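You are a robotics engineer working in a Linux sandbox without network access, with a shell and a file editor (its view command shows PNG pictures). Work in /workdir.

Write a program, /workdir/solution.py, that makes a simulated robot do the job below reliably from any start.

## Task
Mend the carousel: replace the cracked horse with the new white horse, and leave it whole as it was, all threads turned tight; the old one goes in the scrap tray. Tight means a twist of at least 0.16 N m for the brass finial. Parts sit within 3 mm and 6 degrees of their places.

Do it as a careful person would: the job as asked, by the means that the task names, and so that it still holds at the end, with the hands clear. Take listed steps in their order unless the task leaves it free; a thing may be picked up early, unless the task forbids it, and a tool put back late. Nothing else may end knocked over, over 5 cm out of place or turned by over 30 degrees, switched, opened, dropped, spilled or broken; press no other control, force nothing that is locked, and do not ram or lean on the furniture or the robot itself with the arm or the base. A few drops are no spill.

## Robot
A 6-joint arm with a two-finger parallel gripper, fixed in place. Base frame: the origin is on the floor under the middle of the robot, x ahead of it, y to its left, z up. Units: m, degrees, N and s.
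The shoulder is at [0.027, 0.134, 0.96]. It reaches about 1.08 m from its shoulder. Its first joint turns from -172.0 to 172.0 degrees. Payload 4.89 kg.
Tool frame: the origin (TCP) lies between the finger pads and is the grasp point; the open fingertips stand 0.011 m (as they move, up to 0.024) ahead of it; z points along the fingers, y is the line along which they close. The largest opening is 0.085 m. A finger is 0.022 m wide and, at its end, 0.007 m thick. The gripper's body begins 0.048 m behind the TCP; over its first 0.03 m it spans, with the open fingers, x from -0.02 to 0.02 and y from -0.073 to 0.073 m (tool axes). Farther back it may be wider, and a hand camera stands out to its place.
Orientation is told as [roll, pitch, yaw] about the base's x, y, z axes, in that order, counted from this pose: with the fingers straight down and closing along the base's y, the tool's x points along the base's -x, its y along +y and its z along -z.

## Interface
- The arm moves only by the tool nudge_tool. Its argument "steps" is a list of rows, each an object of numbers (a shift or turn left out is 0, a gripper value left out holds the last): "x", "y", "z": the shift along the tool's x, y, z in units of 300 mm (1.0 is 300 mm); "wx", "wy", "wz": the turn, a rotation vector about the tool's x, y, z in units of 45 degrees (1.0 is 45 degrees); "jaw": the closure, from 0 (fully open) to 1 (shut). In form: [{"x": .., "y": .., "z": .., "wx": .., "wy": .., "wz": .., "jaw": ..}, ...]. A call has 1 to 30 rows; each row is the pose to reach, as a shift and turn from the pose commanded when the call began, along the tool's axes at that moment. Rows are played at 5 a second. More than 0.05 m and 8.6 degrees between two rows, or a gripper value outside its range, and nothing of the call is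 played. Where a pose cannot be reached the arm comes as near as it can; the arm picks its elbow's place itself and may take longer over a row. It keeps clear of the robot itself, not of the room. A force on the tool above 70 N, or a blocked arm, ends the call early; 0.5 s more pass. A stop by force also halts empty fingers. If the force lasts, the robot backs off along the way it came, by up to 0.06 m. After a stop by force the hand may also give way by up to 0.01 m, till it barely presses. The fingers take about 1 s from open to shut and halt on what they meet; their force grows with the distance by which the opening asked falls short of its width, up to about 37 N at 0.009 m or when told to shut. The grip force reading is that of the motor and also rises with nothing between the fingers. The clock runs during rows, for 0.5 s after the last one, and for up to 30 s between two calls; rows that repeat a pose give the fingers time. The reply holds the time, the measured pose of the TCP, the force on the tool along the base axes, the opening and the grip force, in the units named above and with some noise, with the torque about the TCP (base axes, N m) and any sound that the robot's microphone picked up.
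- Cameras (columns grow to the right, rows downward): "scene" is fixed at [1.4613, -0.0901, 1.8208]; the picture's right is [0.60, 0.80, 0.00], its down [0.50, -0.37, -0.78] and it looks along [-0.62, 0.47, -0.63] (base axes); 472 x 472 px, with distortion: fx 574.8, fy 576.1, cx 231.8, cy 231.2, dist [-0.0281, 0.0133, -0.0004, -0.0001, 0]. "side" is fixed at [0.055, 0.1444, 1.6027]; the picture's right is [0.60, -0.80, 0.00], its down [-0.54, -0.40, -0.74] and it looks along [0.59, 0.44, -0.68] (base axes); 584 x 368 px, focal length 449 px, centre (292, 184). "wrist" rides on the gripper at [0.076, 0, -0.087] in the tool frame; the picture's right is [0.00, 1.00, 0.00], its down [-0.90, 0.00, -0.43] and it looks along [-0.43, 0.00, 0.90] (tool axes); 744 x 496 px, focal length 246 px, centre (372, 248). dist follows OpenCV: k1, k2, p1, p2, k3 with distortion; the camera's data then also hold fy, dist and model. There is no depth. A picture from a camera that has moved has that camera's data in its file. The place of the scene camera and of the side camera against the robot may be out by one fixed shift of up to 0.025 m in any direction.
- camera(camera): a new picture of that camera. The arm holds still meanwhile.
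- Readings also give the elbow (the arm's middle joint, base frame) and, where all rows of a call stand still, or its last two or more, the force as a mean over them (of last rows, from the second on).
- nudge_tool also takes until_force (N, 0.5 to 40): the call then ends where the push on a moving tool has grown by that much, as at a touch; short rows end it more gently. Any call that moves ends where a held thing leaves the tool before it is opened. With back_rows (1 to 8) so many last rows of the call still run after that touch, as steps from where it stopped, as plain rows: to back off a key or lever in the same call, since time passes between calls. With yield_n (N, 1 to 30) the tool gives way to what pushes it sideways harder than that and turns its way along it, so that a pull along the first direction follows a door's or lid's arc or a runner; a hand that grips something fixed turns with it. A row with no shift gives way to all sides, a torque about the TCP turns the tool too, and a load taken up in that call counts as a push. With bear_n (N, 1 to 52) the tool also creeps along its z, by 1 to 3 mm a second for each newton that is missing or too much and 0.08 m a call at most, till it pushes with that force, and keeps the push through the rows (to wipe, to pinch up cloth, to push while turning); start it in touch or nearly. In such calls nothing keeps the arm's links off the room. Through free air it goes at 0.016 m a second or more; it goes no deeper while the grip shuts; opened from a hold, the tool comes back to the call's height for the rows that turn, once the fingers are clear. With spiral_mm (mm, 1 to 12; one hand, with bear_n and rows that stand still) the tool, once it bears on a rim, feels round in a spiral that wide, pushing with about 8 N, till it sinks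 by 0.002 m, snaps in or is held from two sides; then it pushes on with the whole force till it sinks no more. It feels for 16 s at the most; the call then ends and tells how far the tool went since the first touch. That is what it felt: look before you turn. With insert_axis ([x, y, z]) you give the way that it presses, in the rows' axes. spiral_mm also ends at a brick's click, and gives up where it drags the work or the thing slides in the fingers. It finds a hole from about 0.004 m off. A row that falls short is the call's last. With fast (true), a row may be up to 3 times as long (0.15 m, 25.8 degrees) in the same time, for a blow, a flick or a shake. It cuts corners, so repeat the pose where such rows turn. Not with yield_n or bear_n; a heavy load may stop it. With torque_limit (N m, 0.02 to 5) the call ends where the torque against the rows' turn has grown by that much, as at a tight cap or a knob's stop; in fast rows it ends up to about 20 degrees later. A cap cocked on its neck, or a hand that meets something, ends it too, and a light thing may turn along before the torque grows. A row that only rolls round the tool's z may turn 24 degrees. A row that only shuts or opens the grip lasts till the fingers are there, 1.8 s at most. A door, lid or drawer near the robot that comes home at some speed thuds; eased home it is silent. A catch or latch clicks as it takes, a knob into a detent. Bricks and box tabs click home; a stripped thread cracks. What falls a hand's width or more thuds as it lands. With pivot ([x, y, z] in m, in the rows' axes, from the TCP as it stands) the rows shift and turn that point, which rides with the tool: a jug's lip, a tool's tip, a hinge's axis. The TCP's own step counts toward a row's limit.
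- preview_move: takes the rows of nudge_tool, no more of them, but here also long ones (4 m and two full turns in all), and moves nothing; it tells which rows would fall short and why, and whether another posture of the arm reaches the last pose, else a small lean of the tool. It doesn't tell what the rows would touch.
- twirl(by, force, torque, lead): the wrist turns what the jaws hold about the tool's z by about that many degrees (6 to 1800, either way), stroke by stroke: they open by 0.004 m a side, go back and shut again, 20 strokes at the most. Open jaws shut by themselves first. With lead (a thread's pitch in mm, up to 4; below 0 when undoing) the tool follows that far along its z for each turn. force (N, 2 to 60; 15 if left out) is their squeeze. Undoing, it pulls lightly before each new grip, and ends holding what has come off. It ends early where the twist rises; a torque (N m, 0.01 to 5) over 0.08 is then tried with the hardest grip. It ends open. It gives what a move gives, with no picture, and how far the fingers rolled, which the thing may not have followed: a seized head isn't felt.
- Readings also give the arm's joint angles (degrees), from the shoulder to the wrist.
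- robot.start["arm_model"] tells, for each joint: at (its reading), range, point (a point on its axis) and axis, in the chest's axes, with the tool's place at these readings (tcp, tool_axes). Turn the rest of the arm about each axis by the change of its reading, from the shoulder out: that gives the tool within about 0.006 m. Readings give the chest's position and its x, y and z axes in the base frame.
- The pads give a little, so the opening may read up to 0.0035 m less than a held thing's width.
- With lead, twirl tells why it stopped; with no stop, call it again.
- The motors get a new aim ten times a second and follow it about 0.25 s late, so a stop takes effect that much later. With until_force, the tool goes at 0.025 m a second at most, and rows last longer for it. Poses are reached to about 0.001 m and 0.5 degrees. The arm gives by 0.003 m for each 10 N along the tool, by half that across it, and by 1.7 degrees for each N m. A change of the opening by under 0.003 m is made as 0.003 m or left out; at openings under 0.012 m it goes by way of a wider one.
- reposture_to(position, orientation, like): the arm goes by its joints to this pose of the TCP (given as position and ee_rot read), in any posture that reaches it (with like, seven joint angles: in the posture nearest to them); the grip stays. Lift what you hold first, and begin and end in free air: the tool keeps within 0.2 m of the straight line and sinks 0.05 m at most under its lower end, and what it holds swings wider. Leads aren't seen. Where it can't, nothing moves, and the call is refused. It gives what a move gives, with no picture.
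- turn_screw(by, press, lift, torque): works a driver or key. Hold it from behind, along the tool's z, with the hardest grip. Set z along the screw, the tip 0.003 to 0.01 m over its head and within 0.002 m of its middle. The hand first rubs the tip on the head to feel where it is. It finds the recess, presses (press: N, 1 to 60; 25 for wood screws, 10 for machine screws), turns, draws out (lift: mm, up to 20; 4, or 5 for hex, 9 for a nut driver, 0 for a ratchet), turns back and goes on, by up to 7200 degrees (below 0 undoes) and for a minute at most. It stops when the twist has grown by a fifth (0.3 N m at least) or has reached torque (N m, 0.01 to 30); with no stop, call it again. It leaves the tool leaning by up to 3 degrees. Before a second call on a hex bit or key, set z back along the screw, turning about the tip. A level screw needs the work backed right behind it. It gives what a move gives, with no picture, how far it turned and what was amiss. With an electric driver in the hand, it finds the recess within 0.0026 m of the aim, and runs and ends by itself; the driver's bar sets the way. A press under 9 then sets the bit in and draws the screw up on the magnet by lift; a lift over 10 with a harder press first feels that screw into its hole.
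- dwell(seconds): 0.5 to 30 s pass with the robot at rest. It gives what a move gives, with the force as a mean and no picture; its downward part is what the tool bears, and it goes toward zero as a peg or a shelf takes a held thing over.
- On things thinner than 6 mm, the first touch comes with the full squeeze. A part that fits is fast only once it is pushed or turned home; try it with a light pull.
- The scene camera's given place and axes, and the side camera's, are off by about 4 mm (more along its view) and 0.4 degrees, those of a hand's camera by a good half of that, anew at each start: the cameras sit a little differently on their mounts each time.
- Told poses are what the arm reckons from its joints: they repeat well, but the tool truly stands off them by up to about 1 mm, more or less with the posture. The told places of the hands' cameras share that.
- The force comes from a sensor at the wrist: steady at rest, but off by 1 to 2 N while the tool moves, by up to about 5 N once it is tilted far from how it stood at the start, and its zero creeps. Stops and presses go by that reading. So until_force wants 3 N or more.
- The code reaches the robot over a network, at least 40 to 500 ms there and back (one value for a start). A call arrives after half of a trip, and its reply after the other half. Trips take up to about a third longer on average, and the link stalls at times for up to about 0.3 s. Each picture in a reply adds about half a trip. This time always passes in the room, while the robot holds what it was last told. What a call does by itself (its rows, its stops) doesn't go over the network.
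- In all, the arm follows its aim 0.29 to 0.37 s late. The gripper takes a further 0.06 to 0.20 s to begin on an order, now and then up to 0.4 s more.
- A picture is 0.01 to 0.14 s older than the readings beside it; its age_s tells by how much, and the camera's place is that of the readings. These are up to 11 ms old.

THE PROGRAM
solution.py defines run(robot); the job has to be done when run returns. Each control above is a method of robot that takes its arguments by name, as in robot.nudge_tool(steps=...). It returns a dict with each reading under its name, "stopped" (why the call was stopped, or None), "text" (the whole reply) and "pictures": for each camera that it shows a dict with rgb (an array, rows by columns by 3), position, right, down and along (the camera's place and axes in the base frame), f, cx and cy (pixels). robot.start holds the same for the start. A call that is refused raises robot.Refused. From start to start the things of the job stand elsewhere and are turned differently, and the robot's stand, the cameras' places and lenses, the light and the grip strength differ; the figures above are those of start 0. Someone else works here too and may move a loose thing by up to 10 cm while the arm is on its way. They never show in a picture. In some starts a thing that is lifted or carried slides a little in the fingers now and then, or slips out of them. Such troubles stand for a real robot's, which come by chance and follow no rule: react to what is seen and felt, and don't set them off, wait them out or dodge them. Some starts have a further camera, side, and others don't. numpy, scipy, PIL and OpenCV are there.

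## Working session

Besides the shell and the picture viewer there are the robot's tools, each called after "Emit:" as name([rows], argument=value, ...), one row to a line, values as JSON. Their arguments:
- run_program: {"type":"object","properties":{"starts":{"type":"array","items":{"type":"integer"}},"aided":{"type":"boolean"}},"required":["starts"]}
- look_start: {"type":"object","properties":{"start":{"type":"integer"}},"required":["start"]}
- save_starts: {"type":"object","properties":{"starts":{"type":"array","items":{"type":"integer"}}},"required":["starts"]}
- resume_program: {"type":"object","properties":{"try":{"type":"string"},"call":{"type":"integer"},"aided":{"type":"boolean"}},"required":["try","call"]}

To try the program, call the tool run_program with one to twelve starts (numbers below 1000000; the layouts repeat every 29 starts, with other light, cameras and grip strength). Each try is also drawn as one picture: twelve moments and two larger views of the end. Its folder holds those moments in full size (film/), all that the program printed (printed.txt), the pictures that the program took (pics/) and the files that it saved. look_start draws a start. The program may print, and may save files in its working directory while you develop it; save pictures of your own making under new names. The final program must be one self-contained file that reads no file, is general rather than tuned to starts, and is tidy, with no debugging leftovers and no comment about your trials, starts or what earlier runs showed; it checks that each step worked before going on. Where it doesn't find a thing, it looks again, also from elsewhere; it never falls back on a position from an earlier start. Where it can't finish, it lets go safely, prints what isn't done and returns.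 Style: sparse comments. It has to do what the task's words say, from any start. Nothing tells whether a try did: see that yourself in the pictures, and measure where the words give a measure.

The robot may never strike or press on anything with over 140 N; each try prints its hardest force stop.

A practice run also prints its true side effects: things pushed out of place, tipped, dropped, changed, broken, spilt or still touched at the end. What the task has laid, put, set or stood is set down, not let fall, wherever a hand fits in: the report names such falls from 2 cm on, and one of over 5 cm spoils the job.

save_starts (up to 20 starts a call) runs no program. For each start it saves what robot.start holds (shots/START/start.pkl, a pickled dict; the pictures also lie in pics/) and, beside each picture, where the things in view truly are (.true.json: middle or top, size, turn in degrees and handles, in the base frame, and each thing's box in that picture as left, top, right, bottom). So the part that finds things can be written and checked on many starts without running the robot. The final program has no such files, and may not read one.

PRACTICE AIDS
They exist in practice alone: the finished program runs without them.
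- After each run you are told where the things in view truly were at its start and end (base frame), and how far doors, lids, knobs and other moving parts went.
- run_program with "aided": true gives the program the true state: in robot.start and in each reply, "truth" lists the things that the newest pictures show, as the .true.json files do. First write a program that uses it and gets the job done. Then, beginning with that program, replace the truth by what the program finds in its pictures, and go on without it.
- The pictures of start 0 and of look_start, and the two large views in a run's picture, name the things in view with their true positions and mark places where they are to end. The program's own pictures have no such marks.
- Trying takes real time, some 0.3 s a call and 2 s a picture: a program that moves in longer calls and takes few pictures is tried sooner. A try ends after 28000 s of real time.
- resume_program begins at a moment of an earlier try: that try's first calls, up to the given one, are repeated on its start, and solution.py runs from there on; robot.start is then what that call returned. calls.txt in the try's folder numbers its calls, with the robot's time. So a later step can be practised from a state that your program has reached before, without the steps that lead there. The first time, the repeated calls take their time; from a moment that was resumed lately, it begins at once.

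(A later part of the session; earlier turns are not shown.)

View /tmp/w6027.png

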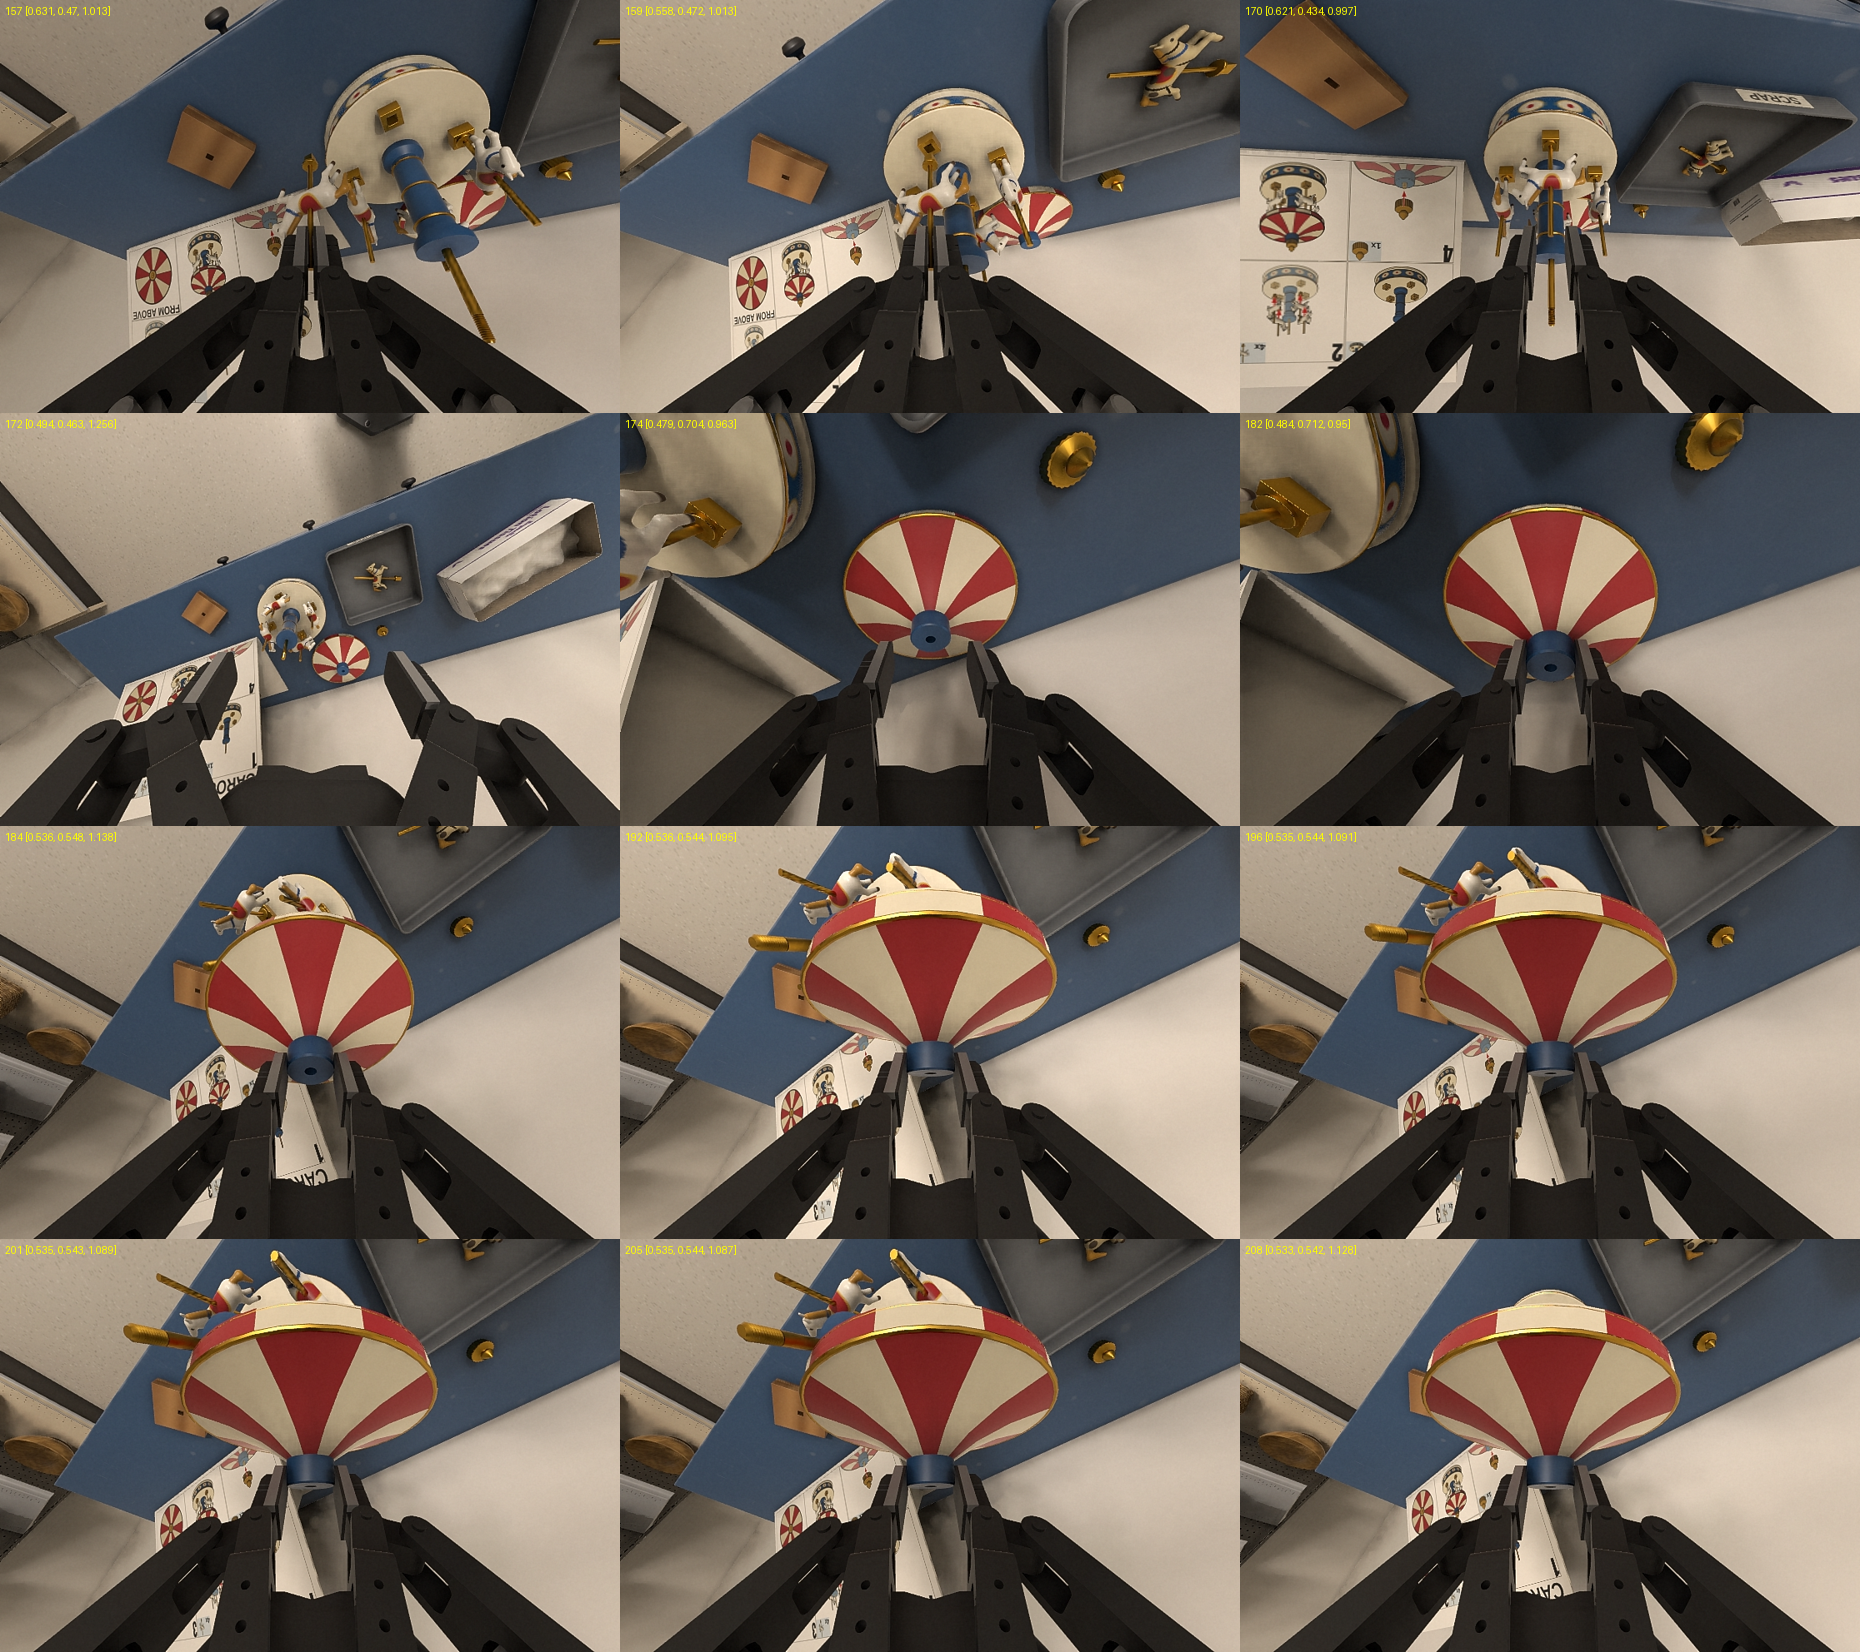

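```bash
cd /workdir && cat src/p3*.py; cat dev/hook.py; cat dev/build.sh dev/mkplan.sh
```

```text
# ---------------------------------------------------------------- the arm

SHOULDER = np.array([0.06, 0.0, 0.96])
ARM_SPAN, ARM_SIDE, WRIST_SIDE, WRIST_STEP, HAND_LENGTH = 0.811, 0.134, 0.127, 0.100, 0.242
ARM_NEAR, ROLL_LIMIT, FULL_OPENING = 0.355, 168.0, 0.085
DOWN = np.diag([-1.0, 1.0, -1.0])


class Trouble(Exception):
    """A step did not work out."""


class Short(Trouble):
    """The arm cannot get to a pose."""


class Lost(Trouble):
    """A part cannot be found or got at."""


def hand(p, yaw, tilt=0.0):
    """A tool pose: the camera looks towards yaw, and the fingers point that way by tilt."""
    return Pose(p, turned(EZ, yaw) @ turned(EY, -tilt) @ DOWN)


def backed(tool, by):
    return Pose(tool.p - by * tool.R[:, 2], tool.R)


def outward(point):
    return bearing(point - SHOULDER)


def joints(tool):
    """The reach to spare, and the angles of the first and the last joint."""
    wrist = tool.p - HAND_LENGTH * tool.R[:, 2] - SHOULDER
    first = bearing(wrist) - np.degrees(np.arcsin(ARM_SIDE / max(gap(wrist, (0, 0)), ARM_SIDE)))
    across = heading(first + 90)
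    out = unit(np.cross(tool.R[:, 2], across))
    reach = ARM_SPAN - np.linalg.norm(wrist - ARM_SIDE * across - WRIST_STEP * out)
    return reach, first, bearing((-out @ tool.R[:, 0], out @ tool.R[:, 1]))


def spare(tool):
    reach, _, last = joints(tool)
    return min(reach, (ROLL_LIMIT - abs(last)) * MM, gap(backed(tool, HAND_LENGTH).p, SHOULDER) - ARM_NEAR)


def eased(tool, margin=0.004):
    """The same pose, leaning outward as far as it takes to reach it."""
    axis = np.cross(heading(outward(tool.p)), EZ)
    for lean in range(0, 46, 2):
        pose = Pose(tool.p, turned(axis, lean) @ tool.R)
        if joints(pose)[0] > margin:
            break
    return pose


def to_state(tool):
    """Place, swing away from the vertical, and the yaw that the last joint can get to."""
    swing = unit(np.cross(tool.R[:, 2], EZ)) * np.degrees(np.arccos(np.clip(-tool.R[2, 2], -1, 1)))
    yaw = Pose(tool.p, turned(swing, -1) @ tool.R @ DOWN).yaw
    _, first, last = joints(tool)
    return np.r_[tool.p, swing[:2], first - last + wrap(yaw - first + last)]


def from_state(state):
    return Pose(state[:3], turned(np.r_[state[3:5], 0], 1) @ turned(EZ, state[5]) @ DOWN)


def waypoints(poses, pace, swing):
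    states, way = [to_state(pose) for pose in poses], []
    for a, b in zip(states, states[1:]):
        count = int(max(np.linalg.norm((b - a)[:3]) / pace, np.linalg.norm((b - a)[3:]) / swing)) + 1
        way += list(np.linspace(a, b, count + 1)[1:])
    return way


class Arm:
    """Rows count from the commanded pose, which is not told: aim estimates it from the readings."""

    def __init__(self, robot):
        self.robot, self.mount, self.balance = robot, np.zeros(6), np.ones(3)
        self.note(robot.start)

    def note(self, reply, aim=None):
        self.reply, self.width = reply, reply['width']
        self.tool = Pose(reply['position'],
                         Rotation.from_euler('xyz', reply['ee_rot'], degrees=True).as_matrix() @ DOWN)
        if aim is None or reply['stopped'] or not close(aim, self.tool, 0.004, 3):
            self.aim, self.doubt = self.tool, 4.0
        else:
            gain = self.doubt / (1 + self.doubt)
            self.aim, self.doubt = moved(aim, gain * between(aim, self.tool)), gain + 0.1

    def play(self, moves, opening=None, **options):
        """Plays rows of shift (m) and turn (degrees) in the tool's axes. Tells if it was stopped."""
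        jaw = {} if opening is None else {'jaw': 1 - opening / FULL_OPENING}
        scale = np.repeat([0.3, 45.0], 3)
        rows = [dict(zip(('x', 'y', 'z', 'wx', 'wy', 'wz'), (move / scale).tolist()), **jaw) for move in moves]
        aim = None if 'bear_n' in options else moved(self.aim, moves[-1])
        self.note(self.robot.nudge_tool(steps=rows, **options), aim)
        return bool(self.reply['stopped'])

    def follow(self, poses, pace, opening=None, **options):
        start, way = to_state(self.aim), waypoints([self.aim, *poses], pace, 7.5)
        while way:
            part = list(takewhile(lambda state: np.linalg.norm((state - start)[3:]) < 160, way[:29]))
            way, start = way[len(part):], part[-1]
            if self.play([between(self.aim, from_state(state)) for state in part + [start]], opening, **options):
                return True
        return False

    def go(self, *poses, pace=0.04, opening=None):
        goal = eased(poses[-1], -0.002)
        if spare(goal) < -0.004 or not close(goal, poses[-1], 0.001, 7):
            raise Short('a pose is out of reach')
        if self.follow([*poses[:-1], goal], pace, opening):
            raise Trouble(self.reply['stopped'])
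        if not close(self.tool, goal, 0.008, 6):
            raise Short('the arm fell short')

    def settle(self, pose):
        for _ in range(3):
            if not close(self.tool, eased(pose, -0.002), 0.0006, 0.7):
                self.go(pose, pace=0.015)

    def touch(self, pose, force=3.0, pace=0.002):
        """Moves slowly towards the pose. Tells whether something was met on the way."""
        return self.follow([pose], pace, until_force=force)

    def roll(self, degrees, advance=0.0, step=24.0, **options):
        """Turns about the tool's z; clockwise from above is positive. Tells if it was stopped."""
        count = int(abs(degrees) / step) + 1
        shares = np.minimum(np.arange(1, count + 2) / count, 1)
        return self.play(shares[:, None] * (0, 0, advance, 0, 0, degrees), **options)

    def jaws(self, opening):
        self.play([np.zeros(6)], opening)

    def feel(self, seconds=0.5):
        """The mean force, with the arm at rest."""
        self.note(self.robot.dwell(seconds=seconds), self.aim)
        return np.array(self.reply.get('mean force', self.reply['force']))

    def look(self):
        for _ in range(3):
            self.picture = self.robot.camera(camera='wrist')['pictures']['wrist']
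            if np.linalg.norm(self.tool(CAMERA_AT) - self.picture['position']) < 0.001:
                break
            self.feel()
        return View(self.picture, self.width, self.mount, self.balance)


# ======== dev hook
import pickle as _pickle, sys as _sys, time as _time
def _ps(p): return '%s yaw %.1f lean %.1f sup %.2f' % (np.round(p.p * 1000, 1), p.yaw, p.lean, getattr(p, 'support', -1))
_n = [0]; _truth = [None]; _calls = [0]
def _who():
    f = _sys._getframe(2); out = []
    while f:
        if f.f_code.co_name not in ('run', '<module>', '<lambda>', '<listcomp>', '<genexpr>') and not f.f_code.co_name.startswith('_') and f.f_globals is globals(): out.append(f.f_code.co_name)
        f = f.f_back
    return '.'.join(n for n in out[::-1] if n not in ('follow', 'play', 'note'))
_note = Arm.note
def _note2(self, reply, aim=None):
    _note(self, reply, aim)
    r = reply
    if 'pictures' not in r or not r['pictures']:
        extra = [l for l in r['text'].split('\n') if not any(l.startswith(k) for k in ('time', 'position', 'ee_rot', 'force', 'mean force', 'torque', 'width', 'grasp_force', 'joint', 'elbow', 'chest', 'stopped'))]
        print('  #%d %.1f %s %s %s F%s T%.2f w%.4f g%.0f q6 %.0f %s %s' % (_calls[0], r['time'], _who(), r['position'], r['ee_rot'], r.get('mean force', r['force']), r['torque'][2], r['width'], r['grasp_force'], r['joint angles'][-1], (r['stopped'] or '').split(';')[0].replace('the force on the tool changed by as much as was asked', 'TOUCH'), extra or ''))
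    _calls[0] += 1
Arm.note = _note2
_look = Arm.look
def _look2(self):
    if not hasattr(self, '_cam'):
        self._cam = self.robot.camera
        def cam(**k):
            r = self._cam(**k); _calls[0] += 1; _truth[0] = r.get('truth'); return r
        self.robot.camera = cam
    v = _look(self); r = self.reply; v.name = 'v%02d' % _n[0]; _n[0] += 1
    pic = dict(self.picture)
    _pickle.dump(dict(pic=pic, truth=_truth[0], p=self.tool.p, R=self.tool.R, width=self.width, mount=self.mount.copy(), balance=self.balance.copy(), who=_who()), open(v.name + '.pkl', 'wb'))
    print('LOOK', v.name, '#%d' % (_calls[0] - 1), r['time'], _who(), r['position'], r['ee_rot'])
    return v
Arm.look = _look2
_KEY = {'canopy': 'striped canopy', 'carousel': 'carousel base', 'finial': 'brass finial', 'block': 'wooden block', 'tray': 'scrap tray', 'cracked horse': 'cracked horse', 'new horse': 'white horse'}
def _true(name, p):
    c = [t for t in _truth[0] or [] if t['name'] == _KEY[name]]
    if not c or p is None: return ''
    t = min(c, key=lambda t: gap(t.get('centre', t.get('top')), p.p))
    return ' TRUE %s yaw %s tilt %s z %s' % (t.get('centre', t.get('top')), t.get('yaw'), t.get('tilt'), t.get('foot_top_z'))
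_spot = Part.spot
def _spot2(self, view, *a, **k):
    ok = _spot(self, view, *a, **k)
    print('SPOT', self.name, getattr(view, 'name', ''), _ps(self.pose) if ok else 'NOT FOUND', _true(self.name, self.pose)); return ok
Part.spot = _spot2
_inh = Loose.in_hand
def _inh2(self, view, guess, pinch):
    p = _inh(self, view, guess, pinch)
    print('HAND', self.name, _ps(p) if p else 'UNSEEN ' + _ps(guess), 'moved', np.round((p.p - guess.p) * 1000, 1) if p else None, _true(self.name, p or guess)); return p
Loose.in_hand = _inh2
_match = Part.match
def _match2(self, view, guess, *a, **k):
    p = _match(self, view, guess, *a, **k)
    if ('horse' in self.name or 'regrip' in _who()) and p: print('MATCH', self.name, _ps(p), 'guess', _ps(guess), _true(self.name, guess))
    return p
Part.match = _match2
_survey = Job.survey
def _survey2(self):
    _survey(self)
    print('MOUNT', np.round(self.arm.mount[:3] * 1000, 2), np.round(np.degrees(self.arm.mount[3:]), 2), _ps(self.canopy.pose), 'facing', round(self.room.facing, 1), 'front', round(self.room.front, 3), 'back', round(self.room.back, 3))
Job.survey = _survey2
_job = [None]; _init = Job.__init__
def _init2(self, robot):
    _init(self, robot); _job[0] = self
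Job.__init__ = _init2
_sightings = Loose.sightings
def _sightings2(self, views, near, room, floor):
    r = _sightings(self, views, near, room, floor)
    c = (0, 0, 0.015 if 'finial' in self.name else 0.0275 if 'canopy' in self.name else 0.0505)
    print('SIGHTINGS', self.name, [v.name for v in views], 'near', np.round(near * 1000), ' | '.join('%.2f %s lean %.0f course %.0f' % (p.support, np.round(p(c) * 1000), p.lean, p.course) for p in r[:2]), _true(self.name, Pose(r[0](c)) if r else Pose(near))); return r
Loose.sightings = _sightings2
_lay = Bench.lay
def _lay2(self, goal):
    print('LAY', self.held.name, _ps(goal), 'course %.0f' % goal.course); _lay(self, goal)
Bench.lay = _lay2
_run = run
def run(robot):
    t0 = _time.process_time()
    try:
        _run(robot)
    finally:
        print('CPU %.0f' % (_time.process_time() - t0)); print(' ' * 2600 + '.')
_hl = horse_likeness
def horse_likeness(view, pose):
    r = _hl(view, pose)
    if 'take_new' in _who2() or 'in_socket' in _who2():
        print('LIKE', getattr(view, 'name', ''), 'yaw %.0f' % pose.yaw, '%.2f' % r, 'coat rgb', np.round(np.median(view.colours(pose(HORSE_COAT))[0], 0)))
    return r
def _who2():
    return _who()
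#!/bin/bash
# usage: build.sh [extra dev files...]; no args = final program
cd /workdir; cat src/p*.py "$@" > solution.py; python3 -m py_compile solution.py && wc -l solution.py
#!/bin/bash
# usage: mkplan.sh seed "python dict expr using r(a,b)"
cat > /workdir/dev/plan.py <<F

_run1 = run
def run(robot):
    _rng.seed(str(robot.start['position']) + str(robot.start['pictures']['scene']['position']) + '$1')
    r = _rng.randint
    _plan.update($2)
    print('PLAN', _plan)
    _run1(robot)
F
/workdir/dev/build.sh dev/hook.py dev/inject.py dev/plan.py
```

```bash
cd /workdir && cat src/p1*.py
```

```text
# ---------------------------------------------------------------- geometry

def unit(v):
    return v / np.maximum(np.linalg.norm(v, axis=-1, keepdims=True), 1e-12)


def wrap(angle, period=360.0):
    return (angle + period / 2) % period - period / 2


def turned(axis, degrees):
    return Rotation.from_rotvec(np.radians(degrees) * np.asarray(axis, float)).as_matrix()


def heading(degrees):
    a = np.radians(degrees)
    return np.stack([np.cos(a), np.sin(a), np.zeros_like(a)], -1)


def bearing(v):
    return float(np.degrees(np.arctan2(v[1], v[0])))


def gap(a, b):
    """Distance as seen from above."""
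    return float(np.hypot(a[0] - b[0], a[1] - b[1]))


def at_height(p, z):
    return np.array([p[0], p[1], z], float)


class Pose:
    def __init__(self, p, R=None):
        self.p = np.array(p, float)
        self.R = np.eye(3) if R is None else R

    def __call__(self, points):
        return self.p + np.asarray(points) @ self.R.T

    def __matmul__(self, other):
        return Pose(self(other.p), self.R @ other.R)

    def inv(self):
        return Pose(-self.R.T @ self.p, self.R.T)

    @property
    def yaw(self):
        return bearing(self.R[:, 0])

    @property
    def lean(self):
        return float(np.degrees(np.arccos(np.clip(self.R[2, 2], -1, 1))))

    @property
    def course(self):
        """The bearing towards which it leans."""
        return bearing(self.R[:, 2])


def upright(p, yaw=0.0):
    return Pose(p, turned(EZ, yaw))


def leaning(lean, roll=0.0):
    """An attitude: rolled about its own z, then tipped over towards x."""
    return turned(EY, lean) @ turned(EZ, roll)


def raised(pose, by):
    return Pose(pose.p + by * EZ, pose.R)


def between(start, end):
    """The shift (m) and turn (degrees) from one pose to the other, in the first one's axes."""
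    local = start.inv() @ end
    return np.r_[local.p, Rotation.from_matrix(local.R).as_rotvec(degrees=True)]


def moved(pose, move):
    return pose @ Pose(move[:3], turned(move[3:], 1))


def close(a, b, distance, angle):
    miss = between(a, b)
    return np.linalg.norm(miss[:3]) < distance and np.linalg.norm(miss[3:]) < angle


# ---------------------------------------------------------------- pictures

class View:
    """A picture with its camera. The hand camera's mount is a shared 6-vector of corrections."""

    def __init__(self, picture, opening=None, mount=None, balance=1.0):
        self.rgb = cv2.GaussianBlur(np.float32(picture['rgb'] * balance), (0, 0), 0.6)
        self.told_eye = np.array(picture['position'], float)
        self.told_axes = np.array([picture[k] for k in ('right', 'down', 'along')], float)
        self.f = np.array([picture['f'], picture.get('fy') or picture['f']], float)
        self.centre = np.array([picture['cx'], picture['cy']], float) - 0.5
        self.dist = picture.get('dist')
        self.mount = np.zeros(6) if mount is None else mount
        self.clear = np.ones(self.rgb.shape[:2], np.uint8)
        if opening is not None:
            self.hide_gripper(opening)

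    @property
    def eye(self):
        return self.told_eye + self.mount[:3] @ self.told_axes

    @property
    def axes(self):
        return Rotation.from_rotvec(self.mount[3:]).as_matrix() @ self.told_axes

    def hide_gripper(self, opening):
        tool = Pose(-CAMERA_AXES @ CAMERA_AT, CAMERA_AXES)
        tip, half = fingertips(opening), opening / 2
        height, width = self.clear.shape
        for side in (-1, 1):
            corners = tool([(-0.011, side * half, -0.02), (-0.011, side * half, tip),
                            (0.011, side * half, tip), (0.011, side * (half + 0.009), tip),
                            (0.011, side * (half + 0.03), -0.02)])
            corners = corners - self.mount[:3]
            uv = self.centre + self.f * corners[:, :2] / corners[:, 2:]
            outline = np.vstack([uv, [uv[-1, 0] + side * 0.3 * width, height], [uv[0, 0], height]])
            outline[2:5, 1] -= 3
            cv2.fillPoly(self.clear, [np.round(outline).astype(np.int32)], 0)
        self.clear[int(0.81 * height):] = 0

    def hide(self, points):
        if ((points - self.eye) @ self.axes[2]).min() > 0.005:
            pixels = np.int32(np.clip(self.project(points), -9999, 9999))
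            cv2.fillConvexPoly(self.clear, cv2.convexHull(pixels), 0)

    def project(self, points):
        local = (np.asarray(points) - self.eye) @ self.axes.T
        xy = local[..., :2] / np.maximum(local[..., 2:], 1e-4)
        if self.dist is not None:
            rr = np.minimum((xy ** 2).sum(-1, keepdims=True), 1.0)
            xy = xy * (1 + rr * (self.dist[0] + rr * self.dist[1]))
        return self.centre + self.f * xy

    def sample(self, uv):
        """Colours at these pixels, and whether each is in plain sight."""
        shape = uv.shape[:-1]
        flat = np.clip(uv.reshape(-1, 2), -9, 9999).astype(np.float32)
        count = len(flat)
        grid = np.resize(flat, (count // 1024 + 1, 1024, 2))
        rgb = cv2.remap(self.rgb, grid, None, cv2.INTER_LINEAR, borderMode=cv2.BORDER_REPLICATE)
        seen = cv2.remap(self.clear, grid, None, cv2.INTER_NEAREST)
        return (rgb.reshape(-1, rgb.shape[2])[:count].reshape(*shape, -1),
                seen.reshape(-1)[:count].reshape(shape) > 0)

    def colours(self, points):
        return self.sample(self.project(points))


CAMERA_AT = np.array([0.0757, 0.0, -0.0863])
CAMERA_AXES = unit(np.array([[0, 1, 0], [-0.9028, 0, -0.4301], [-0.4301, 0, 0.9028]]))


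def fingertips(opening):
    """How far the fingertips stand ahead of the TCP."""
    return float(np.sqrt(0.057 ** 2 - (opening / 2 - 0.0053) ** 2) - 0.0325)


# ---------------------------------------------------------------- edge models
# A model maps the eye (in the part's frame) to rows of: point, tangent, outward direction and
# the colour channel that falls on the way out (zero: any change of colour).

RED, WARM, BLUE = (1, -1, 0), (1, 0, -1), (-1, 0, 1)
PALE, DARK, ANY = (0.33, 0.33, 0.33), (-0.33, -0.33, -0.33), (0, 0, 0)


def edges(points, tangent, outward, channel):
    points = np.atleast_2d(points)
    return np.hstack([np.broadcast_to(np.asarray(a, float), points.shape)
                      for a in (points, tangent, outward, channel)])


def line(a, b, outward, channel, count):
    a, b = np.asarray(a, float), np.asarray(b, float)
    steps = (np.arange(count)[:, None] + 0.5) / count
    return edges(a + steps * (b - a), unit(b - a), outward, channel)


def arc(radius, z, channel, angles, outward=None):
    out = heading(angles)
    return edges(radius * out + z * EZ, heading(angles + 90), out if outward is None else outward, channel)


def half_round(eye, far, count, spread=80):
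    return bearing(eye) + 180 * far + np.linspace(-spread, spread, count)


def post(eye, foot, radius, low, high, channel, count):
    """The two flanks of an upright cylinder."""
    foot = np.asarray(foot, float)
    towards = unit(at_height(eye - foot, 0))
    inset = min(radius / max(gap(eye, foot), 1e-6), 1.0)
    rows = []
    for side in (-1, 1):
        out = side * np.cross(EZ, towards) * np.sqrt(1 - inset ** 2) + towards * inset
        rows.append(line(foot + radius * out + low * EZ, foot + radius * out + high * EZ, out, channel, count))
    return np.vstack(rows)


def box(eye, centre, half, low, high, channel, count, yaw=0.0):
    """The outline of a square prism seen from above."""
    rows = []
    normals = heading(yaw + 90.0 * np.arange(4))
    facing = normals @ (eye - centre) > half
    for k, out in enumerate(normals):
        side = np.cross(EZ, out)
        middle = centre + half * out + (low if facing[k] else high) * EZ
        rows.append(line(middle - 0.85 * half * side, middle + 0.85 * half * side,
                         -EZ + out if facing[k] else out, channel, count))
        if facing[k] != facing[(k + 1) % 4]:
            corner = centre + half * (out + side)
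            rows.append(line(corner + low * EZ, corner + high * EZ, out + side, channel, 2))
    return np.vstack(rows)


def find_edges(view, rows, pose, reach):
    """Searches across each model edge; gives the points, the pixels found, normals and flags."""
    points = pose(rows[:, :3])
    uv = view.project(points)
    along = unit(view.project(points + 1e-4 * rows[:, 3:6] @ pose.R.T) - uv)
    normal = along[:, ::-1] * (1, -1)
    outward = view.project(points + 1e-4 * rows[:, 6:9] @ pose.R.T) - uv
    normal *= np.where((normal * outward).sum(1) < 0, -1.0, 1.0)[:, None]
    offsets = np.arange(-reach - 1, reach + 1.01, 0.5)
    grid = uv[:, None, None] + offsets[:, None, None] * normal[:, None, None] \
        + np.array([-1.0, 0.0, 1.0])[:, None] * along[:, None, None]
    rgb, seen = view.sample(grid)
    profile = rgb.mean(2)
    fall = profile[:, :-2] - profile[:, 2:]
    channel = rows[:, 9:]
    fall = np.where(channel.any(1)[:, None], np.einsum('nkc,nc->nk', fall, channel),
                    np.linalg.norm(fall, axis=2) * 0.6)
    inner, offsets = fall[:, 1:-1], offsets[2:-2]
    peak = (inner >= fall[:, :-2]) & (inner > fall[:, 2:]) & (inner > 3.5)
    best = np.argmax(peak * np.sqrt(np.abs(inner)) * np.exp(-0.7 * (offsets / reach) ** 2), 1)
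    n = np.arange(len(rows))
    before, top, after = fall[n, best], fall[n, best + 1], fall[n, best + 2]
    shift = offsets[best] + 0.25 * (before - after) / np.minimum(before - 2 * top + after, -1e-6)
    visible = seen[:, seen.shape[1] // 2, 1]
    return points, uv + np.where(peak[n, best], shift, 0)[:, None] * normal, normal, \
        peak[n, best] & visible, visible


def fit(model, views, guess, slack, reaches=(6, 4, 3, 2, 2), mount_slack=None):
    """Fits a part's pose to the pictures. slack: prior spread in x, y, z (m), lean and yaw (deg).

    With mount_slack the camera mount is refined too. The pose gets .support, the share of
    the model's visible edges that were found.
    """
    sigma = np.r_[slack[:3], np.radians([slack[3], slack[3], slack[4]]),
                  np.zeros(6) if mount_slack is None else mount_slack]
    pose, mount = Pose(guess.p, guess.R), views[0].mount
    for reach in reaches:
        found = [(view, rows := model(pose.inv()(view.eye)), *find_edges(view, rows, pose, reach)[1:])
                 for view in views]
        for scale in (reach / 2, reach / 4, reach / 4):
            drift = np.r_[pose.p - guess.p, Rotation.from_matrix(pose.R @ guess.R.T).as_rotvec(), mount]
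            H, g, support = np.eye(12), -drift / np.maximum(sigma, 1e-9) * (sigma > 0), []
            for view, rows, target, normal, ok, visible in found:
                points = pose(rows[ok, :3])
                local = (points - view.eye) @ view.axes.T
                miss = ((target[ok] - view.project(points)) * normal[ok]).sum(1)
                pull = normal[ok] * view.f / local[:, 2:]
                pull = np.c_[pull, -(pull * local[:, :2]).sum(1) / local[:, 2]]
                world = pull @ view.axes
                J = np.c_[world, np.cross(points - pose.p, world), -pull, np.cross(local, pull)] * sigma
                weight = 1 / (1 + (miss / scale) ** 2) ** 2
                H += (J.T * weight) @ J
                g += (J.T * weight) @ miss
                support.append((np.abs(miss) < 0.9).sum() / max(visible.sum(), 0.3 * len(rows)))
            step = np.linalg.solve(H, g) * sigma
            pose = Pose(pose.p + step[:3], Rotation.from_rotvec(step[3:6]).as_matrix() @ pose.R)
            mount += step[6:]
    pose.support = float(np.median(support))
    return pose
```

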